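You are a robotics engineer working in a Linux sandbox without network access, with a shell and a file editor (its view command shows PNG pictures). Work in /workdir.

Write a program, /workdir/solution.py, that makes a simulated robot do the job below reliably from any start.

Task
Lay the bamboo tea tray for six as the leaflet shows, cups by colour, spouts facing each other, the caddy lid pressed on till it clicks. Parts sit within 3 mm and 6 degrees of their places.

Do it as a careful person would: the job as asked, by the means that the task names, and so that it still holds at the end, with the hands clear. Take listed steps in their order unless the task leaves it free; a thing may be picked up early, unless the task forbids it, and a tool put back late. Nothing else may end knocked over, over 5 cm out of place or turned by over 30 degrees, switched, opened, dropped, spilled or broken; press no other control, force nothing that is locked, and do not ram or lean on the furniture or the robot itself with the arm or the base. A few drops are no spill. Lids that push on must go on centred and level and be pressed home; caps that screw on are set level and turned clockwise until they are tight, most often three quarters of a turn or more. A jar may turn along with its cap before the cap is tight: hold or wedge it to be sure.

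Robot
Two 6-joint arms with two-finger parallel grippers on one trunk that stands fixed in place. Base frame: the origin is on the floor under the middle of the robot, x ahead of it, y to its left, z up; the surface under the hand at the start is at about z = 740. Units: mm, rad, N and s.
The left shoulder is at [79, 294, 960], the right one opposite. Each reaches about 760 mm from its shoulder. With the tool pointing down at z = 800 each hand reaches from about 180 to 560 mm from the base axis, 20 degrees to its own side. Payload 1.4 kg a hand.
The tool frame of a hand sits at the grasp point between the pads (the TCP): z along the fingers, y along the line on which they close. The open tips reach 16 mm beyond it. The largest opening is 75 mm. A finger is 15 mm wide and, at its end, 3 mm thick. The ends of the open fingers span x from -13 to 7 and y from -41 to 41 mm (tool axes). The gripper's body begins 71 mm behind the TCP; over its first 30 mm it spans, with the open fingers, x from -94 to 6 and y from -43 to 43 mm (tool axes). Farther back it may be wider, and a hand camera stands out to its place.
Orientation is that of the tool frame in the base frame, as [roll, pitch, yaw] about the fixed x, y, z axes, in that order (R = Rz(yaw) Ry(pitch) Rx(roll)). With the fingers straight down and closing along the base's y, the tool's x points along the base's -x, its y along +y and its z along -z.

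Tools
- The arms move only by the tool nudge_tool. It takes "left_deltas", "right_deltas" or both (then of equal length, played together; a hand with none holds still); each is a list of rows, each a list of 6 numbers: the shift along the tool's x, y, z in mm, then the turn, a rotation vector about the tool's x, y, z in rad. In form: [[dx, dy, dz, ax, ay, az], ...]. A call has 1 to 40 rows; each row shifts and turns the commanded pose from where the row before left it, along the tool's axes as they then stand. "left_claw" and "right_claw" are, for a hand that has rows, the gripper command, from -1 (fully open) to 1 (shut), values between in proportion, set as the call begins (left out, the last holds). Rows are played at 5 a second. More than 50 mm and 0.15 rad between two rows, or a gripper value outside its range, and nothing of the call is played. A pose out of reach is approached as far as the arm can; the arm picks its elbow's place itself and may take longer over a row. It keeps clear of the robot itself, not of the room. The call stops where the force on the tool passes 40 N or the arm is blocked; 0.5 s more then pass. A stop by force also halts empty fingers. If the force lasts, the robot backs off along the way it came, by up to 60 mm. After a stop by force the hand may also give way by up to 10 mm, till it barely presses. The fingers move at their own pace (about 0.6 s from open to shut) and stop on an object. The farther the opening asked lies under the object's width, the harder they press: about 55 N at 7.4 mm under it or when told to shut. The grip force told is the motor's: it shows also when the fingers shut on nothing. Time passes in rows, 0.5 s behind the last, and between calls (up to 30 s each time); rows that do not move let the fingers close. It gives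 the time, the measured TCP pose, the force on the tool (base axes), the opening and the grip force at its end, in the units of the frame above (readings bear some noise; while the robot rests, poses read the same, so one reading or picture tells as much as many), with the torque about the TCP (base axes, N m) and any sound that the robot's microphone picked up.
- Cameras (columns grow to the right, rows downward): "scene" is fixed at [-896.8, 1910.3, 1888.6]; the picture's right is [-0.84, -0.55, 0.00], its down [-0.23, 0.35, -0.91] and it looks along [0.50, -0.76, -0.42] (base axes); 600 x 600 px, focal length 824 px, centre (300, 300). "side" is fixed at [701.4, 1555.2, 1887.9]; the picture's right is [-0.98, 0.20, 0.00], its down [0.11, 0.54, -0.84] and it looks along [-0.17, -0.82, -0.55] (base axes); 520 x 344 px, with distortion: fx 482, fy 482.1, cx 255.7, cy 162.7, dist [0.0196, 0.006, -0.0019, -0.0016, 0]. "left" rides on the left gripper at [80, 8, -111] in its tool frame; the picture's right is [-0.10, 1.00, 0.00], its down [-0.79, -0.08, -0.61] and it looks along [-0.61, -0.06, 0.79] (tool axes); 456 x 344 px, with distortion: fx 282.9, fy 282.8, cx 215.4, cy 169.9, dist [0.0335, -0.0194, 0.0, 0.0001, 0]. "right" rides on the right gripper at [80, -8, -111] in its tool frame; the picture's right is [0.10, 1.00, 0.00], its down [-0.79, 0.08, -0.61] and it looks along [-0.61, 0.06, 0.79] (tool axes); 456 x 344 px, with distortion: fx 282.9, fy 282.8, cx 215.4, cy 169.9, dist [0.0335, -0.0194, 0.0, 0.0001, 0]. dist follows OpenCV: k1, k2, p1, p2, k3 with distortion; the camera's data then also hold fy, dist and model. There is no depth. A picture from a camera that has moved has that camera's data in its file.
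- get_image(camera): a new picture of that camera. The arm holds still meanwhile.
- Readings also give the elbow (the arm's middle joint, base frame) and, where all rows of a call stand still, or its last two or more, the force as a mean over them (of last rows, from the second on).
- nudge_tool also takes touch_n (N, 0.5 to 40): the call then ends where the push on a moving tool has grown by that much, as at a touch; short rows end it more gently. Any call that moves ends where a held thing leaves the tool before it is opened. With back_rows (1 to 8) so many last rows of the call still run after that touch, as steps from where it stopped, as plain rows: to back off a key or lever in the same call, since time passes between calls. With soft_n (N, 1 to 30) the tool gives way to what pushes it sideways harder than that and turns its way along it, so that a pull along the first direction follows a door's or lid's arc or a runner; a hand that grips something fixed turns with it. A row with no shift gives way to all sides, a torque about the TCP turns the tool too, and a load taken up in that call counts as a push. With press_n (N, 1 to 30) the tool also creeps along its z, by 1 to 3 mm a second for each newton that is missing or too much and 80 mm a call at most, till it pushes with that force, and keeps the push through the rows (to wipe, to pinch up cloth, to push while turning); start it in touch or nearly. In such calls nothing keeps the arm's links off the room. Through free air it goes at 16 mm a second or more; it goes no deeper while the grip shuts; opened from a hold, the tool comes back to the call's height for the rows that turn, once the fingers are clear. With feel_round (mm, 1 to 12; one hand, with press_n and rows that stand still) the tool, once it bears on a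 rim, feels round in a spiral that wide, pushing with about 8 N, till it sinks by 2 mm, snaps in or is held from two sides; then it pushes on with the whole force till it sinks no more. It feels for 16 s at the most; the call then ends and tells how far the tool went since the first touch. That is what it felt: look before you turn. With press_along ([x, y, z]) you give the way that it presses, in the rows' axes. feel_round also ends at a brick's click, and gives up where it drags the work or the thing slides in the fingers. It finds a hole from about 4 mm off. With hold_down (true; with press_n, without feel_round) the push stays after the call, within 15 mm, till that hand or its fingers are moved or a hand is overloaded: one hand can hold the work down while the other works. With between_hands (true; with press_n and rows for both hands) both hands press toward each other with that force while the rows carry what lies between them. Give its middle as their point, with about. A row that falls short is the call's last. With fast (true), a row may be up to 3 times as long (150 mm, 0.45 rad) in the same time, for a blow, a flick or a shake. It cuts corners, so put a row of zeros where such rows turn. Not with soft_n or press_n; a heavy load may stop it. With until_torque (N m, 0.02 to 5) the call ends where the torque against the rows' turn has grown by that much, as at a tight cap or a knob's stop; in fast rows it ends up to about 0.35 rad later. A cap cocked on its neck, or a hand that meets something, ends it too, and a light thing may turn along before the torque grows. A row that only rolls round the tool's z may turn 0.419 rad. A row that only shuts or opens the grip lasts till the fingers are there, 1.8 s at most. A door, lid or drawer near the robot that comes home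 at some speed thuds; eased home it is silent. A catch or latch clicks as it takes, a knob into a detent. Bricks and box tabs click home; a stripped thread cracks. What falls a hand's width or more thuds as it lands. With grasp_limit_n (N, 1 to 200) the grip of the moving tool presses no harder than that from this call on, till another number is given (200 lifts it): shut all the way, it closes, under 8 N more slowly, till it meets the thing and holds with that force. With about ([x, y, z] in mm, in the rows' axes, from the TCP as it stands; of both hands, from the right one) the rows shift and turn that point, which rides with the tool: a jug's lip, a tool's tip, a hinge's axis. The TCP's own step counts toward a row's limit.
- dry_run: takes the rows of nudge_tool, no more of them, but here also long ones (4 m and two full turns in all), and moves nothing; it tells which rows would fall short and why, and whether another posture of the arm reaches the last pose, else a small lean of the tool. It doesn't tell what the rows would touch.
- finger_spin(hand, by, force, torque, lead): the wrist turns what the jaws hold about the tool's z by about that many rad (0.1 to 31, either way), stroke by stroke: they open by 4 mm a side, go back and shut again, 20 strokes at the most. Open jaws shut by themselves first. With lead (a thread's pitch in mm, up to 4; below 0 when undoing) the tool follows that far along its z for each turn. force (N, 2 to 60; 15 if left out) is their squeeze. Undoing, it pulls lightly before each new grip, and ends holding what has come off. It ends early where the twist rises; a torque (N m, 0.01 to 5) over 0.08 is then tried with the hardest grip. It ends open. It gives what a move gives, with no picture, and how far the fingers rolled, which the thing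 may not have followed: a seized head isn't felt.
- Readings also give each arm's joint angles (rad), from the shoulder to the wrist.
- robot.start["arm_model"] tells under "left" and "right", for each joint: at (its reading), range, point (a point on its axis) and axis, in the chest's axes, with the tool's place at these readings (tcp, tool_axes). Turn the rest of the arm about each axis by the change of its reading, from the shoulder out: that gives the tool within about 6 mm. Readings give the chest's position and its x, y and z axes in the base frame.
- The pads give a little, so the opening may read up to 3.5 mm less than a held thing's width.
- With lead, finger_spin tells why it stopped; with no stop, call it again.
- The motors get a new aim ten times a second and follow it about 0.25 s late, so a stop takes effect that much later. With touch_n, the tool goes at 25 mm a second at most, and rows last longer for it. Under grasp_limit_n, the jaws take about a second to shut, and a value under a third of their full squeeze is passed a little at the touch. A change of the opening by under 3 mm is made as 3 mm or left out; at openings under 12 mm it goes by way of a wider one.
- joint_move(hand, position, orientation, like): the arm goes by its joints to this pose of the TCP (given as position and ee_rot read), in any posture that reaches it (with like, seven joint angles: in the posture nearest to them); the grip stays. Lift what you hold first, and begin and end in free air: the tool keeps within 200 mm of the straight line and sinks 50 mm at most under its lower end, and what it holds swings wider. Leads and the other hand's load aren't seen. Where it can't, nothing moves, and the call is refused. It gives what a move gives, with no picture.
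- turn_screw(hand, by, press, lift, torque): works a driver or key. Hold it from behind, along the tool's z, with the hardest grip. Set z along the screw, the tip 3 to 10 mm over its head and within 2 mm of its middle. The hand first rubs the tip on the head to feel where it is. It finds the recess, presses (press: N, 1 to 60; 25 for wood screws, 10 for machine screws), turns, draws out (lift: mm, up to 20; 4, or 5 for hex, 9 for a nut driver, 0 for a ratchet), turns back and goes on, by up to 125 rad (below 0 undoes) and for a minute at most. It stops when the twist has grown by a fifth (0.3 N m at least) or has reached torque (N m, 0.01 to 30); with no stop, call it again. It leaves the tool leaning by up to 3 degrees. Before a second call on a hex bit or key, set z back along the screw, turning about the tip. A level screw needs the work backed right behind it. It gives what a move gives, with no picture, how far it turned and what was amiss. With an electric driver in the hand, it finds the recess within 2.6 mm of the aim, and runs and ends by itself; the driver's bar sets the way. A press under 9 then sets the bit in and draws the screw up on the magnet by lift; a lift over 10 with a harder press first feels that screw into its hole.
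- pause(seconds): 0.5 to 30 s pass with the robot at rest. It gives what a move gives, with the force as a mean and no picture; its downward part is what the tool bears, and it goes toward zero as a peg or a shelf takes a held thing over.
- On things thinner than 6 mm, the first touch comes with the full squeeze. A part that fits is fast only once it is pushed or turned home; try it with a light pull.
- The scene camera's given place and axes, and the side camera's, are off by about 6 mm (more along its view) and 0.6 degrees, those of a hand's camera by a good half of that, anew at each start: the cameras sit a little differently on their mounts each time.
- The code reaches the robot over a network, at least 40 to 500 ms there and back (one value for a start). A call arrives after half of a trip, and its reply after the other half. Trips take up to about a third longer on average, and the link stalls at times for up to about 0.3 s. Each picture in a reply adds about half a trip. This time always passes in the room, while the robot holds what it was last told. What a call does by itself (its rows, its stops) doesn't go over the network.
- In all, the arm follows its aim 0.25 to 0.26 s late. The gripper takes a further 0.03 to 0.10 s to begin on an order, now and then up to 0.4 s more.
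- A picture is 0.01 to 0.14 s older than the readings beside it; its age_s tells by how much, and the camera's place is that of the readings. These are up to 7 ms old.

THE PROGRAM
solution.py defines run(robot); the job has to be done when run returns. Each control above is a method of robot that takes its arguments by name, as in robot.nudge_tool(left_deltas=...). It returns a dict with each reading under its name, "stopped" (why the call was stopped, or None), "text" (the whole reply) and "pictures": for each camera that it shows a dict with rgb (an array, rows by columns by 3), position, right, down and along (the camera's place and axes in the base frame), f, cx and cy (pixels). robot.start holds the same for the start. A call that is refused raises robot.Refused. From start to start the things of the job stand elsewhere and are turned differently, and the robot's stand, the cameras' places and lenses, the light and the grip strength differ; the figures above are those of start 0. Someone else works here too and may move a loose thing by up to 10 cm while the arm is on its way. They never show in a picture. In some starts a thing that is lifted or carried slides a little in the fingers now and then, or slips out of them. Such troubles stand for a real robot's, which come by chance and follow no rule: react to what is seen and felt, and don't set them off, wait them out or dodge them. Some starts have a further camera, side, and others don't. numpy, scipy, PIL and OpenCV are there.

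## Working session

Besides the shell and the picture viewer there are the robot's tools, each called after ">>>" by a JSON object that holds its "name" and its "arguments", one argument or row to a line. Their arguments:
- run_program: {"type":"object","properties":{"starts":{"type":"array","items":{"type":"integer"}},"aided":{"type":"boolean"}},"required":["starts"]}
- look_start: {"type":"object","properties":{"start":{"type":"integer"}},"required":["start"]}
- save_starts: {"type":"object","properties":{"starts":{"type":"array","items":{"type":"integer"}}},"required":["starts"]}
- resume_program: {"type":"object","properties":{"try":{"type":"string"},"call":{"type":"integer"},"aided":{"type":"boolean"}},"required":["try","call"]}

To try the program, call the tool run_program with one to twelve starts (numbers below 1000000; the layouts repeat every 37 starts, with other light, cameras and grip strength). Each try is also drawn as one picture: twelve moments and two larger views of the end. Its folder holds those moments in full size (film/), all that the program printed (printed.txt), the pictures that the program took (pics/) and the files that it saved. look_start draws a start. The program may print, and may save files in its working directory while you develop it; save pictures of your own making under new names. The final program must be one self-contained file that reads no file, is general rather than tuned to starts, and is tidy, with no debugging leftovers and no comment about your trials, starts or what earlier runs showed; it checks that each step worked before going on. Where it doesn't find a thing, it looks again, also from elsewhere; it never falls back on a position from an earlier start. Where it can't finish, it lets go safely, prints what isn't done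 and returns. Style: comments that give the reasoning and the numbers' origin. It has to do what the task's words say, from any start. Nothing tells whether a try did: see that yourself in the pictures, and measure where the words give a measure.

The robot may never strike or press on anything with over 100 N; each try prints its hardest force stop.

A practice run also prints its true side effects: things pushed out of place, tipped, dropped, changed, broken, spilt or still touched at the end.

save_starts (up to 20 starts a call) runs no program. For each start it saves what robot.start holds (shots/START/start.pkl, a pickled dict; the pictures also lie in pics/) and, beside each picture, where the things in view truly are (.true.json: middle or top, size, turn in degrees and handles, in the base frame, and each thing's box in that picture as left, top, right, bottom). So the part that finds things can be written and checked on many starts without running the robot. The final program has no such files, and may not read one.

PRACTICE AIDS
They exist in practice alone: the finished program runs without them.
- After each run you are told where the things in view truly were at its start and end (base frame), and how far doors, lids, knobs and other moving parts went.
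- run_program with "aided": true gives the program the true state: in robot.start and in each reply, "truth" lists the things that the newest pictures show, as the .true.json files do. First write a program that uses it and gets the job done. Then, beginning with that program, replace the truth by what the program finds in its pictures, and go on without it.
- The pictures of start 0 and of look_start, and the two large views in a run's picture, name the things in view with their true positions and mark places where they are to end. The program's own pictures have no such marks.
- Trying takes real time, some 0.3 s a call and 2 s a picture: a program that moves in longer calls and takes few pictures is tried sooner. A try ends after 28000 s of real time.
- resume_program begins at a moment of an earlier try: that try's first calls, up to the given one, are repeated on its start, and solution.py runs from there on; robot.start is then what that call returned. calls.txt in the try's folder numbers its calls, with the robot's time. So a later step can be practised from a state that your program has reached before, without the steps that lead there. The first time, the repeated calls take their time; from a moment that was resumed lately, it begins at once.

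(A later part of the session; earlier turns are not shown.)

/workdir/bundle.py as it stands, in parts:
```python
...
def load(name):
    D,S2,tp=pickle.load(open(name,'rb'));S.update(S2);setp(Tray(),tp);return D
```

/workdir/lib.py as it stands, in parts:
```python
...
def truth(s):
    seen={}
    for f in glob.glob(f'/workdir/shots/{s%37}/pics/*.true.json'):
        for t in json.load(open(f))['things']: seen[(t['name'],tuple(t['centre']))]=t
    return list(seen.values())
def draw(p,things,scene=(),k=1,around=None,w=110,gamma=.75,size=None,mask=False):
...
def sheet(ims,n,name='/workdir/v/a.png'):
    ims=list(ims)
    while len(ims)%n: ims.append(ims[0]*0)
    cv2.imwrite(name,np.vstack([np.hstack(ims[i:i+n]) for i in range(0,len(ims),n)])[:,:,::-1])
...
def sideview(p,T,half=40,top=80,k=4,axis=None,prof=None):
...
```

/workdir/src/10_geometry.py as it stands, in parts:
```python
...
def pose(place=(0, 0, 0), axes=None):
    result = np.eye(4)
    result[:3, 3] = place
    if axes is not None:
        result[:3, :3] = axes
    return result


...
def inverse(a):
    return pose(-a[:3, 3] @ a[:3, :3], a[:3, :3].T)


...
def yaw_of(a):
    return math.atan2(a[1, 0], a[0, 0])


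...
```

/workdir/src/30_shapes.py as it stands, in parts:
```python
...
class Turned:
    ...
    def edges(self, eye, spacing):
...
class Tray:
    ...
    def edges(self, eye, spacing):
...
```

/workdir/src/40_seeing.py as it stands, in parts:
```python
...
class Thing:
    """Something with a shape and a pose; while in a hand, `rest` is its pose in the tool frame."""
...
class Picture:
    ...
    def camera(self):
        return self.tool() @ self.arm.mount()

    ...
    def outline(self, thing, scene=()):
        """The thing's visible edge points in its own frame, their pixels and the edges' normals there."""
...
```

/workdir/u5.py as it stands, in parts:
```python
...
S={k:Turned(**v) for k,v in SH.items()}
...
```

```bash
cd /workdir && cat src/50_calibrating.py src/55_finding.py
```

```text
# ---------------------------------------------------------------------------
# Calibrating: the fingers tell how a camera sits, the tray what the joints read wrong.
# ---------------------------------------------------------------------------

COARSE = (16, 12, 9, 6, 4, 3)  # search reaches in pixels, step by step
FINE = (4, 3, 2, 2)
TRAY_SPREAD = (60, 60, 0.1, 0.0005, 0.0005, 0.2)


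def merit(found, total):
    """Evidence for a fit: edges that are there count for it, missing ones against it."""
    return found - 0.35 * total


def calibrate_mount(arm, pictures):
    """Fit the camera's place to the fingers' outline, from several first guesses."""
    error, trials = arm.mount_error, []
    for guess in np.vstack([np.zeros(6), 5 * np.eye(6)[:3], -5 * np.eye(6)[:3]]):
        error.value = guess
        fit(pictures[::3], [], [error], COARSE, fingers=True)
        trials.append((sum(support([picture], picture.fingers)[0] for picture in pictures[::3]), error.value))
    error.value = max(trials, key=lambda trial: trial[0])[1]
    fit(pictures, [], [error], FINE, fingers=True)
    for picture in pictures:
        picture.mask_fingers()


def tray_guesses(picture, count=2):
    """Rough poses of the tray: rectangles of thin dark lines in the picture as seen from above."""
    pitch, size = 5.0, 93
    xs, ys = np.arange(-50, 950, pitch, np.float32), np.arange(-560, 560, pitch, np.float32)
    light = np.log(picture.smooth.mean(2) + 15)
    light[picture.free == 0] = 0
    lines = np.minimum(cv2.morphologyEx(light, cv2.MORPH_BLACKHAT, np.ones((15, 15))), 0.5)
    pixels, visible, distance = picture.from_above(xs, ys, TABLE + Tray.RIM)
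    lines = picture.colours(pixels, cv2.GaussianBlur(lines, (0, 0), 1.5))
    lines = cv2.GaussianBlur(lines * (visible & (distance < 650)), (0, 0), 1.2)
    corners = np.array([(1, 1, 0), (1, -1, 0), (-1, -1, 0), (-1, 1, 0)]) * [*Tray.HALF - 3, 0] / pitch
    peaks = []
    for yaw in np.arange(0, math.pi, math.pi / 48):
        for scale in (0.9, 1.0, 1.1):  # an uncalibrated arm misjudges its height by a tenth
            template = np.zeros((size, size), np.float32)
            for grown, value in ((0.86, -0.5), (1.14, -0.5), (1.0, 1.0)):
                outline = (corners * scale * grown @ rot([0, 0, yaw]).T)[:, 1::-1] + size // 2
                cv2.polylines(template, [outline.round().astype(np.int32)], True, value)
            _, score, _, (column, row) = cv2.minMaxLoc(cv2.matchTemplate(lines, template, cv2.TM_CCORR))
            peaks.append((score, upright([xs[row + size // 2], ys[column + size // 2], TABLE], yaw)))
    guesses = []
    for _, guess in sorted(peaks, key=lambda peak: -peak[0]):
        if len(guesses) < count and all(flat_distance(guess, other) > 25
                                        or abs(wrap(4 * (yaw_of(guess) - yaw_of(other)))) > 0.5 for other in guesses):
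            guesses.append(guess)
    # Only the recesses tell which side is which.
    return [guess @ upright([0, 0, 0], quarter * math.pi / 2) for guess in guesses for quarter in range(4)]


def calibrate_joints(arm, pictures):
    """Find the tray with this arm alone and fit its joints' errors; returns the tray as it sees it."""
    tray, error, trials = Thing("tray", Tray()), arm.joint_error, []
    for picture in pictures:
        error.value = np.zeros(len(ERROR_MEAN))
        for guess in tray_guesses(picture):
            error.value = np.zeros(len(ERROR_MEAN))
            tray.put(guess, TRAY_SPREAD)
            fit([picture], [tray], [tray.error, error], (24, 20) + COARSE)
            trials.append((merit(*support([picture], tray)), picture, tray.pose(), error.value))
    outcomes = []
    for _, first, guess, error.value in sorted(trials, key=lambda trial: -trial[0])[:3]:
        tray.put(guess, TRAY_SPREAD)
        used = [first]
        for picture in sorted(pictures, key=lambda picture: np.abs(picture.q - first.q).sum())[1:]:
            if join(picture, tray):
                used.append(picture)
                fit(used, [tray], [tray.error, error] + [one.slack for one in used], FINE)
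        outcomes.append((merit(*support(used, tray)), tray.pose(), error.value.copy(),
                         [picture.slack.value for picture in pictures], len(used)))
        for picture in pictures:
            picture.slack.value = np.zeros(6)
    score, found, error.value, slacks, count = max(outcomes, key=lambda outcome: outcome[0])
    for picture, slack in zip(pictures, slacks):
        picture.slack.value = slack
    return found if count >= 2 and score > 60 else None


def join(picture, tray):
    """Pull one more picture onto the tray, from several first guesses; True if it fits."""
    if len(picture.outline(tray)[0]) < 60:
        return False
    slack, narrow, trials = picture.slack, picture.slack.spread, []
    slack.spread = 5 * narrow
    for guess in np.vstack([np.zeros(6), 0.04 * np.eye(6)[[0, 2, 3, 5]], -0.04 * np.eye(6)[[0, 2, 3, 5]]]):
        slack.value = guess
        fit([picture], [tray], [slack], (24,) + COARSE)
        found, total = support([picture], tray)
        trials.append((merit(found, total), slack.value))
        if found > 0.55 * total > 30:
            break
    score, best = max(trials, key=lambda trial: trial[0])
    slack.spread, slack.value = narrow, best if score > 5 else np.zeros(6)
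    return score > 5


def calibrate_colour(arm, pictures, tray):
    """Take the table's colour round the tray as this camera's reference."""
    xs, ys = np.arange(260, 620, 6, np.float32), np.arange(-400, 400, 6, np.float32) + np.float32(tray.pose()[1, 3])
    grid = np.stack(np.meshgrid(xs, ys, [TABLE], indexing="ij"), -1)[:, :, 0]
    beside = (np.abs(apply(inverse(tray.pose()), grid)[..., :2]) > Tray.HALF + 20).any(2)
    samples = []
    for picture in pictures:
        pixels, visible, distance = picture.from_above(xs, ys, TABLE)
        samples.append(picture.colours(pixels)[visible & beside & (distance < 550)])
    arm.table_colour = np.log(np.median(np.vstack(samples), axis=0) + 12)


# ---------------------------------------------------------------------------
# Finding parts: blobs of their colour are tried against their outline.
# ---------------------------------------------------------------------------

ON_TABLE = (10, 10, 0.3, 0.003, 0.003, 0.2)  # spread of a pose that is known to stand on a level surface


def blobs(pictures, kind, area, floor):
    """Places in the area (x from, x to, y from, y to) that look like a disc of this kind, best first."""
    pitch, (height, radius) = 3.0, kind.disc
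    xs, ys = np.arange(*area[:2], pitch, np.float32), np.arange(*area[2:], pitch, np.float32)
    tinted, weight = 0.0, 0.0
    for picture in pictures:
        pixels, visible, distance = picture.from_above(xs, ys, floor + height)
        share = visible * (300 / np.maximum(distance, 200)) ** 3
        tinted, weight = tinted + share * picture.tint(kind.colour, pixels), weight + share
    out = np.hypot(*np.mgrid[-15:16, -15:16]) * pitch / radius

    def mean_within(region):
        region = region / region.sum()
        return cv2.filter2D(tinted, -1, region) / (cv2.filter2D(weight, -1, region) + 0.03)

    score = mean_within(out < 0.9) - mean_within((out > 1.15) & (out < 1.5))
    peaks = np.argwhere((score == cv2.dilate(score, np.ones((9, 9)))) & (score > 0.2))
    peaks = sorted(peaks, key=lambda peak: -score[tuple(peak)])
    return [upright([xs[row], ys[column], floor]) for row, column in peaks]


def tinted_share(pictures, thing, points_in, scene):
    """The mean likeness to the thing's colour over its visible points, as chosen by `points_in(picture)`."""
    tinted, count = 0.0, 0
    for picture in pictures:
        tool = picture.tool()
        seen = apply(inverse(picture.camera()) @ thing.pose(tool), points_in(picture))
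        seen = seen[picture.shows(picture.project(seen)) & (seen[:, 2] > 30)]
        seen = seen[picture.unhidden(seen, [other for other in scene if other is not thing], tool)]
        if len(seen):
            tinted += picture.tint(KINDS[thing.name].colour, picture.project(seen)).sum()
            count += len(seen)
    return tinted / max(count, 1)


def turn_to_fit(pictures, thing, scene):
    """Turn a pot or pitcher about its axis until handle and spout lie on its colour and edges."""
    start, trials = thing.pose(), []
    beads = thing.shape.beads[:, [0, 0, 1]] * [1, 0, 1]
    for yaw in np.arange(0, 2 * math.pi, 0.1):
        thing.put(start @ upright([0, 0, 0], yaw), ON_TABLE)
        trials.append((tinted_share(pictures, thing, lambda _: beads, scene), yaw))
    peaks = [trial for i, trial in enumerate(trials) if trial[0] >= max(trials[i - 1], trials[(i + 1) % len(trials)])[0]]
    fits = []
    for _, yaw in sorted(peaks, reverse=True)[:3]:
        thing.put(start @ upright([0, 0, 0], yaw), ON_TABLE)
        fit(pictures, [thing], [thing.error], FINE, scene)
        fits.append((merit(*support(pictures, thing, scene)), thing.pose()))
    thing.put(max(fits, key=lambda one: one[0])[1], ON_TABLE)


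def likeness(pictures, thing, scene):
    """0 to 1: how well both outline and colour bear out that the thing is there."""
    found, total = support(pictures, thing, scene)
    middle = UP * KINDS[thing.name].disc[0]
    colour = tinted_share(pictures, thing, lambda picture: middle + 0.7 * (picture.outline(thing)[0] - middle), scene)
    return found / (total + 10) * min(1.0, colour / 0.5)


def try_out(pictures, name, guess, scene):
    """Fit a part of this kind near the guess; returns its likeness and the part."""
    thing = Thing(name, KINDS[name].shape, guess, ON_TABLE)
    pictures = [picture for picture in pictures if len(picture.outline(thing, scene)[0]) >= 12]
    pictures = sorted(pictures, key=lambda picture: np.linalg.norm(picture.camera()[:3, 3] - guess[:3, 3]))[:4]
    fit(pictures, [thing], [thing.error], COARSE[2:], scene)
    if thing.shape.tubes and likeness(pictures, thing, scene) > 0.2:
        turn_to_fit(pictures, thing, scene)
    thing.put(thing.pose(), ON_TABLE)
    return likeness(pictures, thing, scene), thing


def overlap(a, b):
    return flat_distance(a.pose(), b.pose()) < 0.8 * (a.shape.radius + b.shape.radius)


def find_parts(pictures, wanted, area, scene, floor=TABLE):
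    """Parts of the wanted kinds (name: how many) that stand in the area and are not yet in the scene."""
    known, trials = [thing for thing in scene if isinstance(thing.shape, Turned) and not thing.hand], []
    for name, count in wanted.items():
        guesses = [guess for guess in blobs(pictures, KINDS[name], area, floor)
                   if all(flat_distance(guess, thing.pose()) > 25 for thing in known)]
        # Other kinds of the same colour take up some of the best places.
        rivals = sum(kind.count for other, kind in KINDS.items() if other != name and kind.colour == KINDS[name].colour)
        trials += [try_out(pictures, name, guess, scene) for guess in guesses[:count + rivals + 2]]
    parts = []
    for score, thing in sorted(trials, key=lambda trial: -trial[0]):
        if (score > 0.3 and sum(part.name == thing.name for part in parts) < wanted[thing.name]
                and not any(overlap(thing, other) for other in known + parts)):
            parts.append(thing)
            thing.score = score
    find_parts.trials = trials
    return parts
```

```bash
cd /workdir && cat lib.py bundle.py u5.py u7.py u14.py shapes0.py; python3 -c "
import pickle
for k,v in pickle.load(open('shapes.pkl','rb')).items(): print(k,v)"
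```

```text
# development: load src/*.py into one namespace, plus drawing helpers
import glob,pickle,json,time,os,sys
for _f in sorted(glob.glob('/workdir/src/*.py')): exec(compile(open(_f).read(),_f,'exec'))
np.set_printoptions(precision=2,suppress=True,linewidth=190)
class FakeRobot:
    def __init__(s): s.start=pickle.load(open('/workdir/shots/0/start.pkl','rb'))
def mkarms():
    r=FakeRobot();return {h:Arm(r,h) for h in('left','right')}
def told_q(a,d):
    u,_,vt=np.linalg.svd(np.array([d['right'],d['down'],d['along']]).T)
    return a.joints(pose(d['position'],u@vt)@inverse(a.told_mount))
def load_survey(path):
    L=pickle.load(open(path,'rb'));arms=mkarms();P=[]
    for l in L:
        a=arms[l['h']];a.width=l['w']
        if 'q' in l: a.q=l['q']-np.eye(6)[0]*(BACKLASH*np.sign(l['lead'][0]) if '/008' in path else 0)
        else: a.q=told_q(a,l['pic'])
        p=Picture(a,l['pic']);p.log=l;P.append(p)
    return arms,P
def truth(s):
    seen={}
    for f in glob.glob(f'/workdir/shots/{s%37}/pics/*.true.json'):
        for t in json.load(open(f))['things']: seen[(t['name'],tuple(t['centre']))]=t
    return list(seen.values())
def draw(p,things,scene=(),k=1,around=None,w=110,gamma=.75,size=None,mask=False):
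    rgb=p.rgb
    if mask: rgb=np.where(p.free[...,None]>0,rgb,rgb//2+np.array([0,0,60],'u1'))
    if around is not None:
        tool=p.tool();c=apply(inverse(p.camera())@around.pose(tool),around.shape.middle);x,y=p.project(c)
        w=w or 2.15*around.shape.ball*283/c[2]
        k=(size/w) if size else k
        M=np.array([[-k,0,k*(x+w/2)],[0,-k,k*(y+w/2)]]);sh=(size or int(w*k),)*2
    else:
        H,W=rgb.shape[:2];M=np.array([[-k,0,k*(W-1)],[0,-k,k*(H-1)]],float);sh=(int(W*k),int(H*k))
    im=cv2.warpAffine((255*(rgb/255.)**gamma).astype('u1'),M,sh,flags=cv2.INTER_CUBIC)
    for t in things:
        _,px,_=p.outline(t,scene)
        for u in px@M[:,:2].T+M[:,2]:
            if np.all(abs(u)<3000): cv2.circle(im,tuple(np.round(u*8).astype(int).tolist()),7,(0,255,255),-1,cv2.LINE_AA,3)
    return im
def sheet(ims,n,name='/workdir/v/a.png'):
    ims=list(ims)
    while len(ims)%n: ims.append(ims[0]*0)
    cv2.imwrite(name,np.vstack([np.hstack(ims[i:i+n]) for i in range(0,len(ims),n)])[:,:,::-1])
SV=[1,2,5,6,11,12,13,16,17,20,21,23]
def ray(p,uv):
    xy=(np.array(uv,float)-p.centre)/p.focal;x=xy.copy();k=p.distortion
    for _ in range(4): r2=(x**2).sum(-1,keepdims=True);x=xy/(1+k[0]*r2+k[1]*r2*r2)
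    C=p.camera();d=C[:3,:3]@np.r_[x,1];return C[:3,3],d/np.linalg.norm(d)
def tri(obs):
    A=0;b=0
    for p,uv in obs:
        o,d=ray(p,uv);M=np.eye(3)-np.outer(d,d);A=A+M;b=b+M@o
    return np.linalg.solve(A,b)
def sideview(p,T,half=40,top=80,k=4,axis=None,prof=None):
    C=p.camera();d=T[:3,3]-C[:3,3];up=T[:3,2]
    e=np.cross(d,up) if axis is None else axis;e/=np.linalg.norm(e)
    rs=np.arange(-half,half,1/k);zs=np.arange(top,-10,-1/k)
    X=T[:3,3]+rs[None,:,None]*e+zs[:,None,None]*up
    im=p.colours(p.project(apply(inverse(C),X)),p.rgb);im=(255*(im/255.)**.7).astype('u1')
    for r in range(-half//10*10,half,10):
        for z in range(0,top,10): cv2.circle(im,(int((r+half)*k),int((top-z)*k)),2 if r==0 or z==0 else 1,(0,255,255),-1)
    if prof is not None:
        for sg in(1,-1): cv2.polylines(im,[np.int32(np.c_[(sg*prof[:,0]+half)*k,(top-prof[:,1])*k]*8)],False,(255,255,0),1,cv2.LINE_AA,3)
    return im
def plot(series,w=420,h=260,title='',lines=True):
    """series: list of (x,y,colour)"""
    im=np.full((h,w,3),255,'u1');X=np.concatenate([s[0] for s in series]);Y=np.concatenate([s[1] for s in series])
    x0,x1,y0,y1=X.min(),X.max(),Y.min(),Y.max();f=lambda x,y:np.c_[(np.asarray(x)-x0)/(x1-x0+1e-9)*(w-50)+40,h-20-(np.asarray(y)-y0)/(y1-y0+1e-9)*(h-40)].astype(np.int32)
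    if y0<0<y1: cv2.polylines(im,[f([x0,x1],[0,0])],False,(190,190,190))
    for x,y,c in series:
        if lines: cv2.polylines(im,[f(x,y)],False,c,1,cv2.LINE_AA)
        for u in f(x,y): cv2.circle(im,tuple(u.tolist()),2,c,-1)
    for t,u in(('%.3g'%y1,(0,24)),('%.3g'%y0,(0,h-20)),('%.3g'%x0,(35,h-4)),('%.3g'%x1,(w-45,h-4)),(title,(70,12))): cv2.putText(im,t,u,0,.42,(0,0,0),1,cv2.LINE_AA)
    return im
# development: bundle fit with shape parameters
from u5 import *
import copy
TN=['RIM_WIDTH','RIM','DECK','FLOOR','SKIRT']
def getp(sh):
    if isinstance(sh,Tray): return np.r_[[getattr(Tray,n) for n in TN],Tray.RECESSES.ravel(),Tray.HALF]
    return np.r_[sh.profile.ravel(),*[t.ravel() for t in sh.tubes]]
def setp(sh,v):
    if isinstance(sh,Tray):
        for n,x in zip(TN,v): setattr(Tray,n,float(x))
        Tray.RECESSES=v[5:32].reshape(-1,3).copy();Tray.HALF=v[32:].copy();return
    n=sh.profile.size;tb=[];k=n
    for t in sh.tubes: tb.append(v[k:k+t.size].reshape(-1,3));k+=t.size
    sh.__init__(v[:n].reshape(-1,2),sh.marks,tb)
def seg(pl,x):
    a=pl[:-1];d=np.diff(pl,axis=0);t=np.clip(((x[:,None]-a)*d).sum(2)/(d*d).sum(1),0,1)
    e=np.linalg.norm(a+t[...,None]*d-x[:,None],axis=2);j=e.argmin(1);i=np.arange(len(x));return j,t[i,j],e[i,j]
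def shape_jac(sh,pts,slope,eye):
    v=getp(sh);J=np.zeros((len(pts),len(v)));i=np.arange(len(pts))
    if isinstance(sh,Tray):
        for k,n in enumerate(TN[1:]): J[:,1+k]=slope[:,2]*(abs(pts[:,2]-v[1+k])<1e-6)
        d=np.linalg.norm(pts[:,None,:2]-Tray.RECESSES[:,:2],axis=2);j=abs(d-Tray.RECESSES[:,2]).argmin(1);on=abs(d[i,j]-Tray.RECESSES[j,2])<1e-6
        e=(pts[:,:2]-Tray.RECESSES[j,:2])/d[i,j][:,None]
        J[i,5+3*j]=slope[:,0]*on;J[i,6+3*j]=slope[:,1]*on;J[i,7+3*j]=(slope[:,:2]*e).sum(1)*on
        for ax in(0,1):
            o=abs(abs(pts[:,ax])-Tray.HALF[ax])<1e-6;n=abs(abs(pts[:,ax])-Tray.HALF[ax]+Tray.RIM_WIDTH)<1e-6;g=slope[:,ax]*np.sign(pts[:,ax])
            J[:,32+ax]=g*(o|n);J[:,0]-=g*n
        return J
    r=np.hypot(pts[:,0],pts[:,1]);j,t,e=seg(sh.profile,np.c_[r,pts[:,2]]);on=e<1e-5
    gr=(slope[:,:2]*pts[:,:2]).sum(1)/np.maximum(r,1e-6)
    for jj,w in((j,1-t),(j+1,t)): J[i,2*jj]+=gr*w*on;J[i,2*jj+1]+=slope[:,2]*w*on
    k=sh.profile.size
    for tb in sh.tubes:
        j,t,e=seg(np.c_[tb[:,0],0*tb[:,0],tb[:,1]],pts);c=tb[j]+t[:,None]*(tb[j+1]-tb[j]);m=~on&(abs(e-c[:,2])<.3)
        out=(pts-np.c_[c[:,0],0*t,c[:,1]])/c[:,2:]
        for jj,w in((j,1-t),(j+1,t)):
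            J[i,k+3*jj]+=slope[:,0]*w*m;J[i,k+3*jj+1]+=slope[:,2]*w*m;J[i,k+3*jj+2]+=(slope*out).sum(1)*w*m
        k+=tb.size
    return J
def bundle(D,shapes,prior,reach,use=None,stats=None):
    """shapes: list; prior(shape)->(H,b) on its parameters"""
    ne=np.cumsum([len(getp(s)) for s in shapes]);NS=ne[-1] if len(ne) else 0
    def sslot(sh):
        for s,e in zip(shapes,ne):
            if s is sh or(isinstance(s,Tray) and isinstance(sh,Tray)): return slice(e-len(getp(s)),e)
    HS=np.zeros((NS,NS));bS=np.zeros(NS);back=[];scale=max(.5,reach/4)
    for s in shapes: H,b=prior(s);HS[sslot(s),sslot(s)]+=H;bS[sslot(s)]+=b
    for key,(arms,P,al) in D.items():
        U=unk(arms,P,al);ends=NS+np.cumsum([len(u.value) for u in U]);slots={u:slice(e-len(u.value),e) for u,e in zip(U,ends)}
        st=np.r_[np.zeros(NS),np.concatenate([u.spread for u in U])**-2.];N=np.diag(st);pull=st*np.r_[np.zeros(NS),np.concatenate([u.mean-u.value for u in U])]
        for p in P:
            tool=p.tool();view=inverse(p.camera());mo=p.camera_motions(slots);p.info=np.zeros((6,6))
            for t in al+[p.fingers]:
                if use and t is not p.fingers and not use(t): continue
                pts,nr,off,w=p.match(t,al,reach)
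                if len(pts)<4: continue
                th=view@t.pose(tool);seen=apply(th,pts);sl=nr*p.focal/seen[:,2:];sl=np.c_[sl,-(sl*seen[:,:2]).sum(1)/seen[:,2]]
                bc=-np.c_[sl,np.cross(seen,sl)];B=[(slots[u],bc@m) for u,m in mo.items() if t.hand is None or u is p.arm.mount_error]
                sl=sl@th[:3,:3]
                if t.error in slots: B.append((slots[t.error],np.c_[sl@rot(t.error.value[3:]).T,np.cross(pts,sl)]))
                if sslot(t.shape) is not None: B.append((sslot(t.shape),shape_jac(t.shape,pts,sl,None)))
                if stats is not None and t is not p.fingers: stats.append((t,pts,off*seen[:,2]/283,w,inverse(th)[:3,3],sl))
                w=w/(1+(off/scale)**2)**2/(1.5*scale)**2
                if t is not p.fingers: p.info+=(bc.T*w)@bc
                for a,A in B:
                    pull[a]+=A.T@(w*off)
                    for b,Bm in B: N[a,b]+=(A.T*w)@Bm
        K=np.linalg.solve(N[NS:,NS:],np.c_[N[NS:,:NS],pull[NS:]]);HS+=N[:NS,:NS]-N[:NS,NS:]@K[:,:-1];bS+=pull[:NS]-N[:NS,NS:]@K[:,-1];back.append((U,slots,K))
    x=np.linalg.solve(HS,bS) if NS else np.zeros(0)
    for s in shapes: setp(s,getp(s)+x[sslot(s)])
    for U,slots,K in back:
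        y=np.r_[x,K[:,-1]-K[:,:-1]@x]
        for u in U: u.value=u.value+y[slots[u]]
def lock(p,al):
    """multi-start a picture's slack onto the things"""
    if sum(len(p.outline(t,al)[0]) for t in al)<30: return
    v0=p.slack.value.copy();sp=p.slack.spread;p.slack.spread=np.full(6,.012);tr=[]
    for g in np.vstack([np.zeros(6),.015*np.eye(6)[[0,2]],-.015*np.eye(6)[[0,2]]]):
        p.slack.value=v0+g;fit([p],al,[p.slack],(16,12,8,5,3));f,n=np.sum([support([p],t) for t in al],0);tr.append((merit(f,n),p.slack.value))
        if f>.66*n: break
    p.slack.value=max(tr,key=lambda t:t[0])[1];p.slack.spread=sp
def save(D,name): pickle.dump((D,S,getp(Tray())),open(name,'wb'))
def load(name):
    D,S2,tp=pickle.load(open(name,'rb'));S.update(S2);setp(Tray(),tp);return D
from lib import *
from shapes0 import SH
S={k:Turned(**v) for k,v in SH.items()}
KIND={'clay teapot':'pot','tea infuser':'infuser','teapot lid':'lid','cup stand':'stand'}
def truth_things(s):
    out=[]
    for t in truth(s):
        if 'tray' in t['name']: tray=Thing('tray',Tray(),upright([*t['centre'][:2],740],np.radians(t['yaw'])),(.3,.3,.01,1e-4,1e-4,.005));continue
        k=KIND.get(t['name'],'cup');y=np.radians(t['yaw']);c=np.array([*t['centre'][:2],740])
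        th=Thing(t['name'].split()[0] if k=='cup' else k,S[k],upright(c,y),(.3,.3,.01,1e-4,1e-4,.005) if k!='pot' else (3,.5,.01,1e-4,1e-4,.005));th.kind=k;out.append(th)
    return tray,out
def unk(arms,P,things): return [t.error for t in things]+[a.joint_error for a in arms.values()]+[a.mount_error for a in arms.values()]+[p.slack for p in P]
if __name__=='__main__':
  D={}
  for s in [0]+SV:
    tray,things=truth_things(s)
    if s==0: arms,P,_=pickle.load(open('c0.pkl','rb'))
    else:
        arms,P=load_survey(f'runs/008_start{s}/log.pkl')
        for h,a in arms.items():
            ps=[p for p in P if p.arm is a];calibrate_mount(a,ps);t=calibrate_joints(a,ps);a.robot=None
            tr=Thing('t',Tray(),t,TRAY_SPREAD)
            # walk the tray's prior onto its true place
            d=inverse(t)@tray.pose();tr.error.mean=np.r_[d[:3,3],turn_of(d[:3,:3])];tr.error.spread=tray.error.spread
            fit(ps,[tr],[tr.error,a.joint_error]+[p.slack for p in ps],(6,6,4,3))
    al=[tray]+things
    fit(P,al,unk(arms,P,al),(12,9,6,4,3),scene=al,fingers=True)
    print(s,[a.joint_error.value*57 for a in arms.values()],np.std([p.slack.value for p in P],0)*57)
    print('   ',' '.join('%s %d/%d'%(t.name[:4],*support(P,t,al)) for t in al))
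    D[s]=(arms,P,al)
  pickle.dump(D,open('d1.pkl','wb'))
from bundle import *
D=pickle.load(open('d1.pkl','rb'))
for s,(arms,P,al) in D.items():
    for t in al[1:]: t.shape=S[t.kind]
    for p in P: p.slack.spread=np.full(6,.012)
for p in D[0][1][28:]: lock(p,D[0][2])
shapes=[Tray(),S['cup'],S['stand'],S['infuser'],S['lid']];P0={id(s):getp(s) for s in shapes}
def prior(s):
    v=getp(s);w=np.full(len(v),1.)
    if not isinstance(s,Tray): w[[0,1,3,-2]]=1e6
    return np.diag(w+3),w*(P0[id(s)]-v)
for r in(6,4,3,3,2,2):
    bundle(D,shapes,prior,r,use=lambda t:t.name!='pot');print(getp(shapes[0])[:5],Tray.HALF)
print(Tray.RECESSES)
for s in shapes[1:]: print(s.profile.round(1).tolist())
save(D,'d3.pkl')
from bundle import *
D=load('d4.pkl');out={}
for s,(arms,P,al) in D.items():
    t0=time.time();tray=al[0]
    for a in arms.values(): calibrate_colour(a,[p for p in P if p.arm is a],tray)
    parts=find_parts(P[::1 if s else 2]+(P[29::2] if s==0 else []),{k:v.count for k,v in KINDS.items()},(150,830,-600,520),[tray])
    err=[min(flat_distance(t.pose(),p.pose()) for p in parts if p.name.split()[0].endswith(t.name) or p.name.endswith(t.name)) if any(p.name.split()[0].endswith(t.name) or p.name.endswith(t.name) for p in parts) else 999 for t in al[1:]]
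    rej=[(round(sc,2),t.name) for sc,t in sorted(find_parts.trials,key=lambda x:-x[0]) if not any(t.name==p.name and overlap(t,p) for p in parts)][:3]
    print(s,len(parts),'maxerr %.1f'%max(err),'worst',[(p.name,round(p.score,2)) for p in parts[-3:]],'missing',[k for k,v in KINDS.items() if sum(p.name==k for p in parts)<v.count],'rej',rej,'%.0fs'%(time.time()-t0))
    out[s]=[(p.name,p.pose()) for p in parts]
pickle.dump(out,open('found.pkl','wb'))
SH=dict(
 pot=dict(profile=[(0,0),(20.5,0),(20.5,5),(25.5,9),(28.5,17),(30,28),(29.5,40),(27.5,52),(24.5,62),(20.5,62),(21,54),(25,35),(20,10),(0,8)],marks=[9],
   tubes=[[(-28,50,3.8),(-42,50,3.8),(-50,42,3.8),(-50,28,3.8),(-42,18,3.8),(-28,16,3.8)],[(28,25,6),(42,33,5),(50,45,4),(56,55,3.3)]]),
 infuser=dict(profile=[(0,0),(19,0),(19,42),(24.5,42),(24.5,44),(18,44),(18,1),(0,1)],marks=[5]),
 lid=dict(profile=[(0,0),(16.5,0),(16.5,7),(25,7),(25,9),(17,14),(4.5,17),(4.5,20),(7.3,21),(7.3,29),(4.5,31),(0,31)],marks=[]),
 cup=dict(profile=[(0,0),(12.5,0),(12.5,7),(19,9),(23,14),(24.2,33.5),(25,35),(24.2,36),(22.3,36),(21,16),(14,11),(0,10)],marks=[]),
 stand=dict(profile=[(0,0),(16.5,0),(16.5,7),(28,7),(28,17),(14,17),(14,12),(0,12)],marks=[5]),
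 pitcher=dict(profile=[(0,0),(17.5,0),(17.5,7),(23,9),(26.5,15),(27,62),(24.5,62),(24,16),(0,10)],marks=[],
   tubes=[[(-26,52,3.6),(-38,52,3.6),(-44,46,3.6),(-44,28,3.6),(-38,22,3.6),(-26,22,3.6)],[(26,54,4.5),(37,61,3)]]),
 strainer=dict(profile=[(0,0),(14,0),(21,4),(23,9),(29,9),(29,17),(28,17),(28,10),(22,10),(20,5),(14,1),(0,1)],marks=[5]),
 caddy=dict(profile=[(0,0),(21,0),(21,36),(21,49),(21,57),(19,57),(19,66),(18,66),(18,2),(0,2)],marks=[2,3]),
 cap=dict(profile=[(0,0),(22,0),(22,11),(20.5,12.5),(0,12.5)],marks=[]),
 brush=dict(profile=[(0,0),(7.3,0),(7.3,45),(7.8,45.1),(7.8,52),(7,52.1),(9.7,72),(8,81),(4,86),(0,87)],marks=[3,4]),
 socket=dict(profile=[(0,0),(23,0),(23,5),(13,5),(13,21),(9.5,21),(9.5,5),(0,5)],marks=[]),
 holder=dict(profile=[(0,0),(12,0),(12,15),(8.5,15),(8.5,0.5),(0,0.5)],marks=[]),
)
pot {'profile': array([[ 0. ,  0. ],
       [20.5,  0. ],
       [20.5,  5. ],
       [25.5,  9. ],
       [28.5, 17. ],
       [30. , 28. ],
       [29.5, 40. ],
       [27.5, 52. ],
       [24.5, 62. ],
       [20.5, 62. ],
       [21. , 54. ],
       [25. , 35. ],
       [20. , 10. ],
       [ 0. ,  8. ]]), 'marks': [9], 'tubes': [array([[-28. ,  50. ,   3.8],
       [-42. ,  50. ,   3.8],
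       [-50. ,  42. ,   3.8],
       [-50. ,  28. ,   3.8],
       [-42. ,  18. ,   3.8],
       [-28. ,  16. ,   3.8]]), array([[28. , 25. ,  6. ],
       [42. , 33. ,  5. ],
       [50. , 45. ,  4. ],
       [56. , 55. ,  3.3]])]}
infuser {'profile': array([[-5.93883101e-23,  3.59252444e-23],
       [ 1.87340778e+01,  8.72193943e-06],
       [ 1.99089791e+01,  4.19814261e+01],
       [ 2.35238300e+01,  4.26641399e+01],
       [ 2.45036927e+01,  4.42989442e+01],
       [ 1.84060036e+01,  4.43474431e+01],
       [ 1.80000000e+01,  1.00000000e+00],
       [ 0.00000000e+00,  1.00000000e+00]]), 'marks': [5], 'tubes': []}
lid {'profile': array([[-2.69311624e-23,  1.68991376e-23],
       [ 1.43742353e+01,  7.09280648e-08],
       [ 1.64849749e+01,  7.00570051e+00],
       [ 2.50736604e+01,  9.65577211e+00],
       [ 2.50058368e+01,  9.67406343e+00],
       [ 1.70925273e+01,  1.41722896e+01],
       [ 4.50000000e+00,  1.70000000e+01],
       [ 4.58430708e+00,  1.98394701e+01],
       [ 7.35159016e+00,  2.15331694e+01],
       [ 7.26256870e+00,  2.83252148e+01],
       [ 4.91992587e+00,  3.07794984e+01],
       [ 1.03606132e-51,  3.10000000e+01]]), 'marks': [], 'tubes': []}
cup {'profile': array([[ 9.15564284e-23, -6.64200936e-23],
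       [ 1.15251983e+01, -7.57728331e-06],
       [ 1.26998858e+01,  6.97060793e+00],
       [ 1.86052138e+01,  9.77717069e+00],
       [ 2.24664919e+01,  1.41184256e+01],
       [ 2.38317431e+01,  3.28077130e+01],
       [ 2.49098037e+01,  3.56266098e+01],
       [ 2.36737632e+01,  3.68004188e+01],
       [ 2.23000000e+01,  3.60000000e+01],
       [ 2.10000000e+01,  1.60000000e+01],
       [ 1.40000000e+01,  1.10000000e+01],
       [ 0.00000000e+00,  1.00000000e+01]]), 'marks': [], 'tubes': []}
stand {'profile': array([[-1.43119393e-23,  1.56347392e-23],
       [ 1.68229673e+01, -1.21371333e-06],
       [ 1.65000000e+01,  7.00000000e+00],
       [ 2.77646582e+01,  7.77179428e+00],
       [ 2.80414348e+01,  1.59466516e+01],
       [ 1.47880460e+01,  1.54141475e+01],
       [ 1.40000000e+01,  1.20000000e+01],
       [ 0.00000000e+00,  1.20000000e+01]]), 'marks': [5], 'tubes': []}
pitcher {'profile': array([[ 0. ,  0. ],
       [17.5,  0. ],
       [17.5,  7. ],
       [23. ,  9. ],
       [26.5, 15. ],
       [27. , 62. ],
       [24.5, 62. ],
       [24. , 16. ],
       [ 0. , 10. ]]), 'marks': [], 'tubes': [array([[-26. ,  52. ,   3.6],
       [-38. ,  52. ,   3.6],
       [-44. ,  46. ,   3.6],
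       [-44. ,  28. ,   3.6],
       [-38. ,  22. ,   3.6],
       [-26. ,  22. ,   3.6]]), array([[26. , 54. ,  4.5],
       [37. , 61. ,  3. ]])]}
strainer {'profile': array([[ 0.,  0.],
       [14.,  0.],
       [21.,  4.],
       [23.,  9.],
       [29.,  9.],
       [29., 17.],
       [28., 17.],
       [28., 10.],
       [22., 10.],
       [20.,  5.],
       [14.,  1.],
       [ 0.,  1.]]), 'marks': [5], 'tubes': []}
caddy {'profile': array([[ 0.,  0.],
       [21.,  0.],
       [21., 36.],
       [21., 49.],
       [21., 57.],
       [19., 57.],
       [19., 66.],
       [18., 66.],
       [18.,  2.],
       [ 0.,  2.]]), 'marks': [2, 3], 'tubes': []}
cap {'profile': array([[ 0. ,  0. ],
       [22. ,  0. ],
       [22. , 11. ],
       [20.5, 12.5],
       [ 0. , 12.5]]), 'marks': [], 'tubes': []}
brush {'profile': array([[ 0. ,  0. ],
       [ 7.3,  0. ],
       [ 7.3, 45. ],
       [ 7.8, 45.1],
       [ 7.8, 52. ],
       [ 7. , 52.1],
       [ 9.7, 72. ],
       [ 8. , 81. ],
       [ 4. , 86. ],
       [ 0. , 87. ]]), 'marks': [3, 4], 'tubes': []}
socket {'profile': array([[ 0. ,  0. ],
       [23. ,  0. ],
       [23. ,  5. ],
       [13. ,  5. ],
       [13. , 21. ],
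       [ 9.5, 21. ],
       [ 9.5,  5. ],
       [ 0. ,  5. ]]), 'marks': [], 'tubes': []}
holder {'profile': array([[ 0. ,  0. ],
       [12. ,  0. ],
       [12. , 15. ],
       [ 8.5, 15. ],
       [ 8.5,  0.5],
       [ 0. ,  0.5]]), 'marks': [], 'tubes': []}
```

View /workdir/start0/pics/000_side.png

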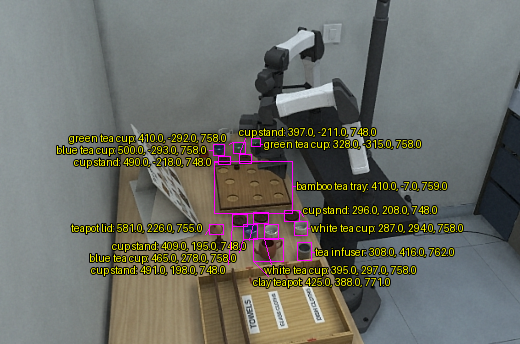

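View /workdir/start0/pics/000_scene.png

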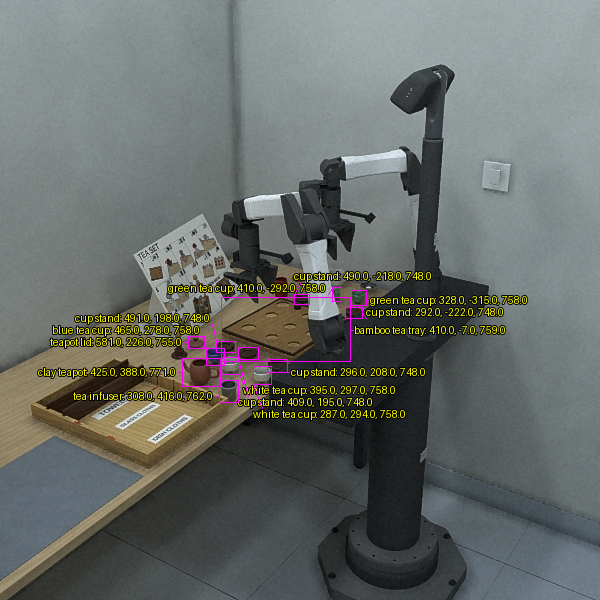

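```bash
cd /workdir && cat > w1.py <<'EOF'
from bundle import *
D=load('d4.pkl');F=pickle.load(open('found.pkl','rb'))
for s,(arms,P,al) in D.items():
    print(s,len(P),[(n,p[:2,3].round().astype(int).tolist(),round(np.degrees(yaw_of(p)))) for n,p in F[s] if n in('teapot','pitcher','strainer','caddy','caddy lid','brush stand')])
    print('    ',[(t.name,t.pose()[:2,3].round().tolist(),round(np.degrees(yaw_of(t.pose())))) for t in al if t.name=='pot'], [ (t['size']) for t in truth(s) if 'clay' in t['name']])
print({t['name']:t['size'] for t in truth(0)})
print([t for t in truth(0) if 'clay' in t['name']])
EOF
OMP_NUM_THREADS=1 python3 w1.py
```

```text
0 50 [('brush stand', [579, 302], -1), ('strainer', [352, -429], -1), ('teapot', [422, 387], -165), ('caddy', [577, -221], -1), ('caddy lid', [607, -374], 0)]
     [('pot', [427.0, 388.0], 16)] [[113.0, 60.0, 62.0]]
1 16 [('brush stand', [509, 227], 0), ('pitcher', [366, -427], 174), ('strainer', [266, -442], 0), ('caddy', [505, -251], 0), ('caddy lid', [529, -364], 0), ('teapot', [673, 240], -177)]
     [('pot', [680.0, 243.0], -163)] [[113.0, 60.0, 62.0]]
2 16 [('brush stand', [534, 314], 0), ('teapot', [394, 383], 0), ('strainer', [309, -373], 1), ('caddy', [568, -216], 0), ('pitcher', [386, -406], -92), ('caddy lid', [662, -302], 0)]
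     [('pot', [394.0, 383.0], 0)] [[113.0, 60.0, 62.0]]
5 16 [('brush stand', [504, 229], 0), ('strainer', [244, -531], 0), ('caddy lid', [593, -399], 0), ('pitcher', [342, -505], 125), ('teapot', [356, 277], 6)]
     [('pot', [358.0, 280.0], 3)] [[113.0, 60.0, 62.0]]
6 16 [('brush stand', [610, 190], 0), ('teapot', [386, 283], 12), ('strainer', [320, -499], 0), ('caddy lid', [666, -421], 0), ('caddy', [585, -327], 0), ('pitcher', [422, -512], 149)]
     [('pot', [385.0, 283.0], 11)] [[113.0, 60.0, 62.0]]
11 16 [('brush stand', [554, 329], 0), ('pitcher', [389, -387], 176), ('strainer', [294, -418], 1), ('caddy', [503, -296], 0), ('caddy lid', [671, -331], 0)]
     [('pot', [688.0, 344.0], 173)] [[113.0, 60.0, 62.0]]
12 16 [('brush stand', [610, 231], 0), ('strainer', [347, -443], 1), ('caddy lid', [688, -311], 0), ('teapot', [444, 331], -168)]
     [('pot', [444.0, 336.0], 7)] [[113.0, 60.0, 62.0]]
13 16 [('brush stand', [509, 295], 0), ('strainer', [245, -408], 0), ('caddy', [527, -201], 0), ('pitcher', [324, -382], 91), ('teapot', [344, 415], 170), ('caddy lid', [581, -329], 0)]
     [('pot', [346.0, 415.0], 173)] [[113.0, 60.0, 62.0]]
16 16 [('brush stand', [589, 227], 0), ('strainer', [351, -432], 1), ('caddy lid', [640, -369], 0), ('pitcher', [483, -456], 147)]
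     [('pot', [461.0, 356.0], -2)] [[113.0, 60.0, 62.0]]
17 16 [('brush stand', [595, 204], 0), ('caddy lid', [692, -392], 0), ('caddy', [573, -330], 0), ('strainer', [330, -502], 0), ('teapot', [475, 287], 19), ('pitcher', [721, -284], -26)]
     [('pot', [476.0, 290.0], 15)] [[113.0, 60.0, 62.0]]
20 16 [('brush stand', [665, 244], 0), ('strainer', [294, -390], 0), ('caddy lid', [535, -399], 0), ('teapot', [389, 375], -172)]
     [('pot', [393.0, 380.0], 179)] [[113.0, 60.0, 62.0]]
21 16 [('strainer', [302, -407], 0), ('brush stand', [558, 295], 0), ('caddy lid', [550, -386], 0), ('teapot', [455, 386], -6), ('pitcher', [398, -398], 160), ('caddy', [562, -268], 0)]
     [('pot', [457.0, 391.0], 3)] [[113.0, 60.0, 62.0]]
23 16 [('brush stand', [561, 236], 0), ('strainer', [282, -412], 0), ('pitcher', [386, -401], -141), ('caddy', [544, -198], 0), ('caddy lid', [539, -357], 0), ('teapot', [573, 389], -171)]
     [('pot', [582.0, 392.0], 90)] [[113.0, 60.0, 62.0]]
{'bamboo tea tray': [300.0, 276.0, 38.0], 'cup stand': [56.0, 56.0, 17.0], 'green tea cup': [50.0, 50.0, 36.0], 'white tea cup': [50.0, 50.0, 36.0], 'blue tea cup': [50.0, 50.0, 36.0], 'clay teapot': [113.0, 60.0, 62.0], 'tea infuser': [49.0, 49.0, 44.0], 'teapot lid': [50.0, 50.0, 31.0]}
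[{'name': 'clay teapot', 'centre': [425.0, 388.0, 771.0], 'size': [113.0, 60.0, 62.0], 'yaw': 16.0, 'tilt': 0, 'foot_top_z': [740.0, 802.0], 'box': [345, 74, 413, 166]}]
```

```bash
cd /workdir && cat > w2.py <<'EOF'
from bundle import *
D=load('d4.pkl');F=pickle.load(open('found.pkl','rb'))
name=sys.argv[1];key=sys.argv[2]
c=[]
for s,(arms,P,al) in D.items():
    T=[t.pose() for t in al if t.name=='pot'] if name=='teapot' else [p for n,p in F[s] if n==name]
    if not T: continue
    t=Thing(name,S[key],T[0])
    for p in P:
        n=len(p.outline(t)[0])
        e=inverse(T[0])@p.camera();d=np.linalg.norm(e[:3,3])
        if n>40:
            side=abs(e[1,3])/d
            c.append((d/(0.3+side),s,p,t))
c.sort(key=lambda x:x[0]);ims=[]
for _,s,p,t in c[:8]:
    ims.append(np.vstack([draw(p,[],around=t,w=0,size=300),draw(p,[t],around=t,w=0,size=300)]))
sheet(ims,4)
EOF
rm -f v/a.png; OMP_NUM_THREADS=1 python3 w2.py teapot pot
```

```text
(no output)
```

View /workdir/v/a.png

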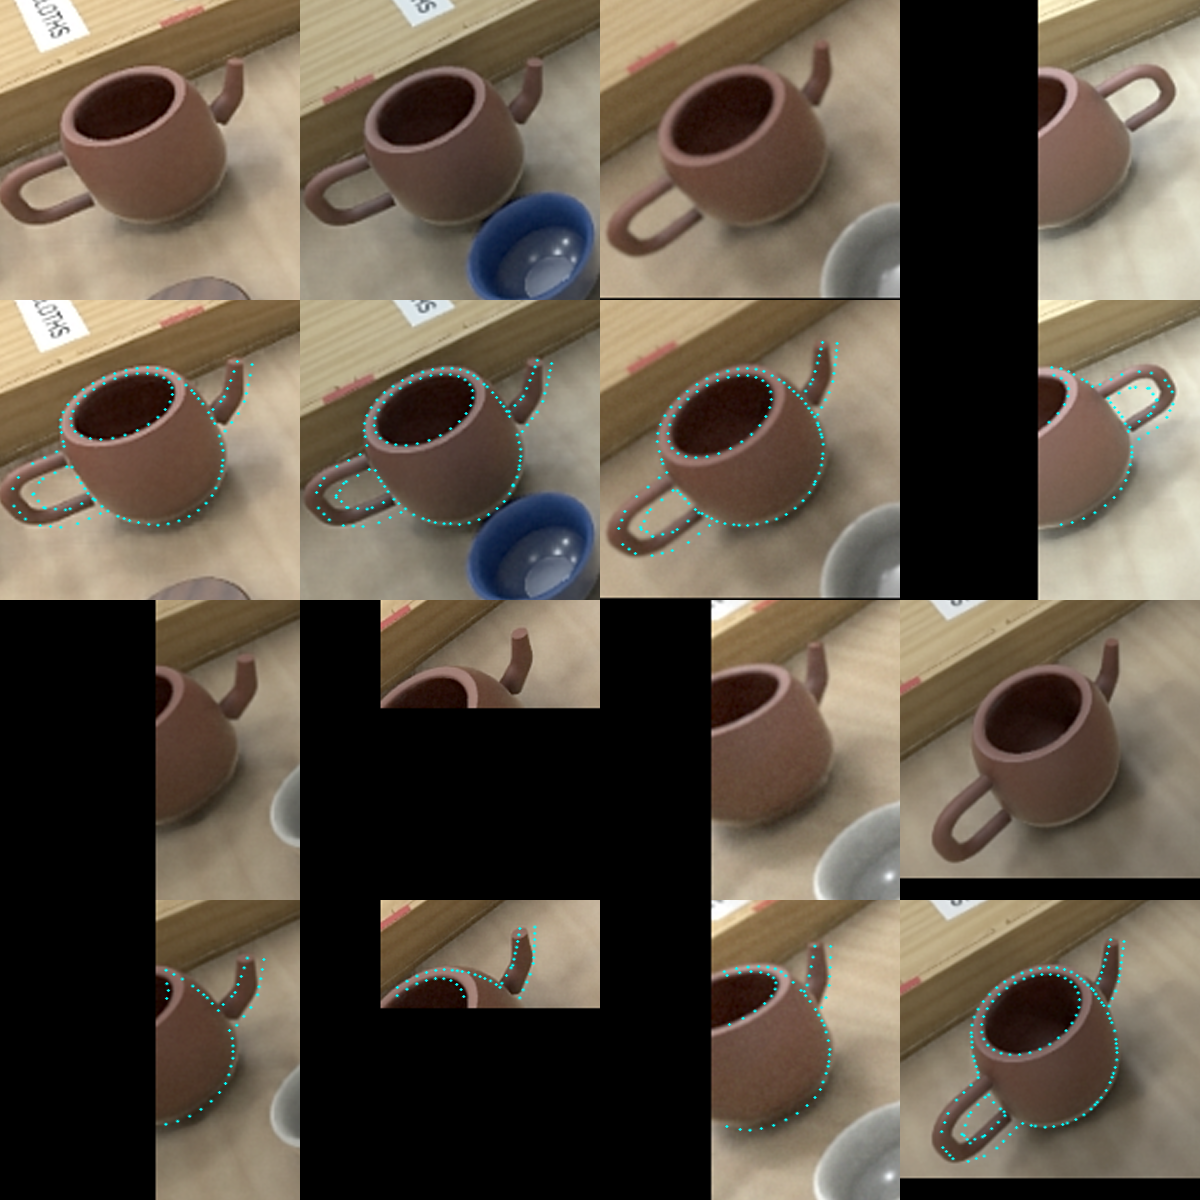

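```bash
cd /workdir && cat > w3.py <<'EOF'
from bundle import *
D=load('d4.pkl');F=pickle.load(open('found.pkl','rb'))
name=sys.argv[1];key=sys.argv[2];half=int(sys.argv[3]);top=int(sys.argv[4]);k=int(sys.argv[5])
c=[]
for s,(arms,P,al) in D.items():
    T=[t.pose() for t in al if t.name=='pot'] if name=='teapot' else [p for n,p in F[s] if n==name]
    if not T: continue
    t=Thing(name,S[key],T[0])
    for p in P:
        pts=p.outline(t)[0]
        e=inverse(T[0])@p.camera();d=np.linalg.norm(e[:3,3])
        if len(pts)>.8*len(t.shape.edges(e[:3,3],max(2,d/80))[0]):
            side=abs(e[1,3])/d if t.shape.tubes else math.hypot(*e[:2,3])/d
            c.append((d/(side**2),s,p,t))
c.sort(key=lambda x:x[0]);ims=[]
for _,s,p,t in c[:int(sys.argv[6])]:
    ims.append(sideview(p,t.pose(),half,top,k,axis=t.pose()[:3,0].copy() if t.shape.tubes else None,prof=t.shape.profile))
sheet(ims,int(sys.argv[7]))
EOF
rm -f v/a.png; OMP_NUM_THREADS=1 python3 w3.py teapot pot 70 70 4 6 2
```

```text
(no output)
```

View /workdir/v/a.png

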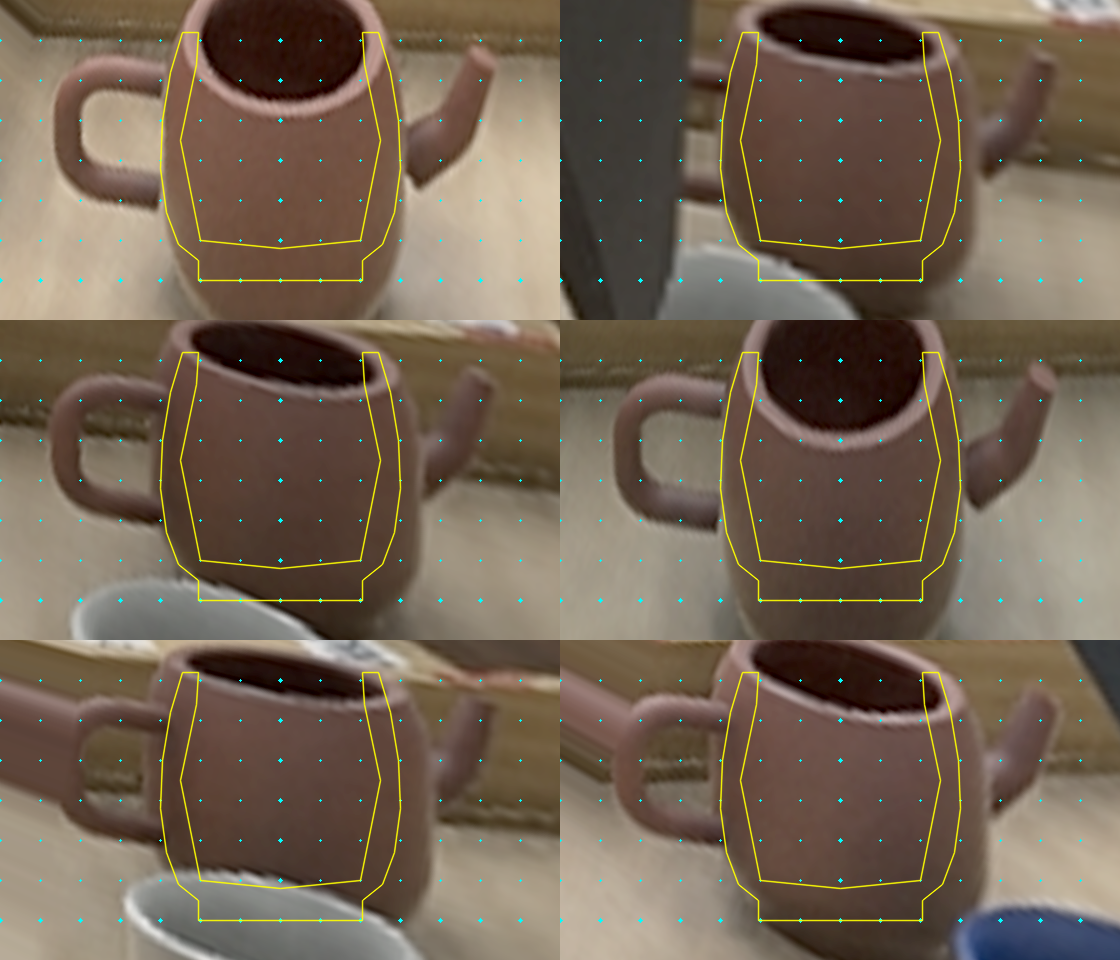

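```bash
cd /workdir && rm -f v/*.png; OMP_NUM_THREADS=1 python3 w3.py pitcher pitcher 70 70 4 6 2; mv v/a.png v/b.png;  OMP_NUM_THREADS=1 python3 w2.py pitcher pitcher
```

```text
(no output)
```

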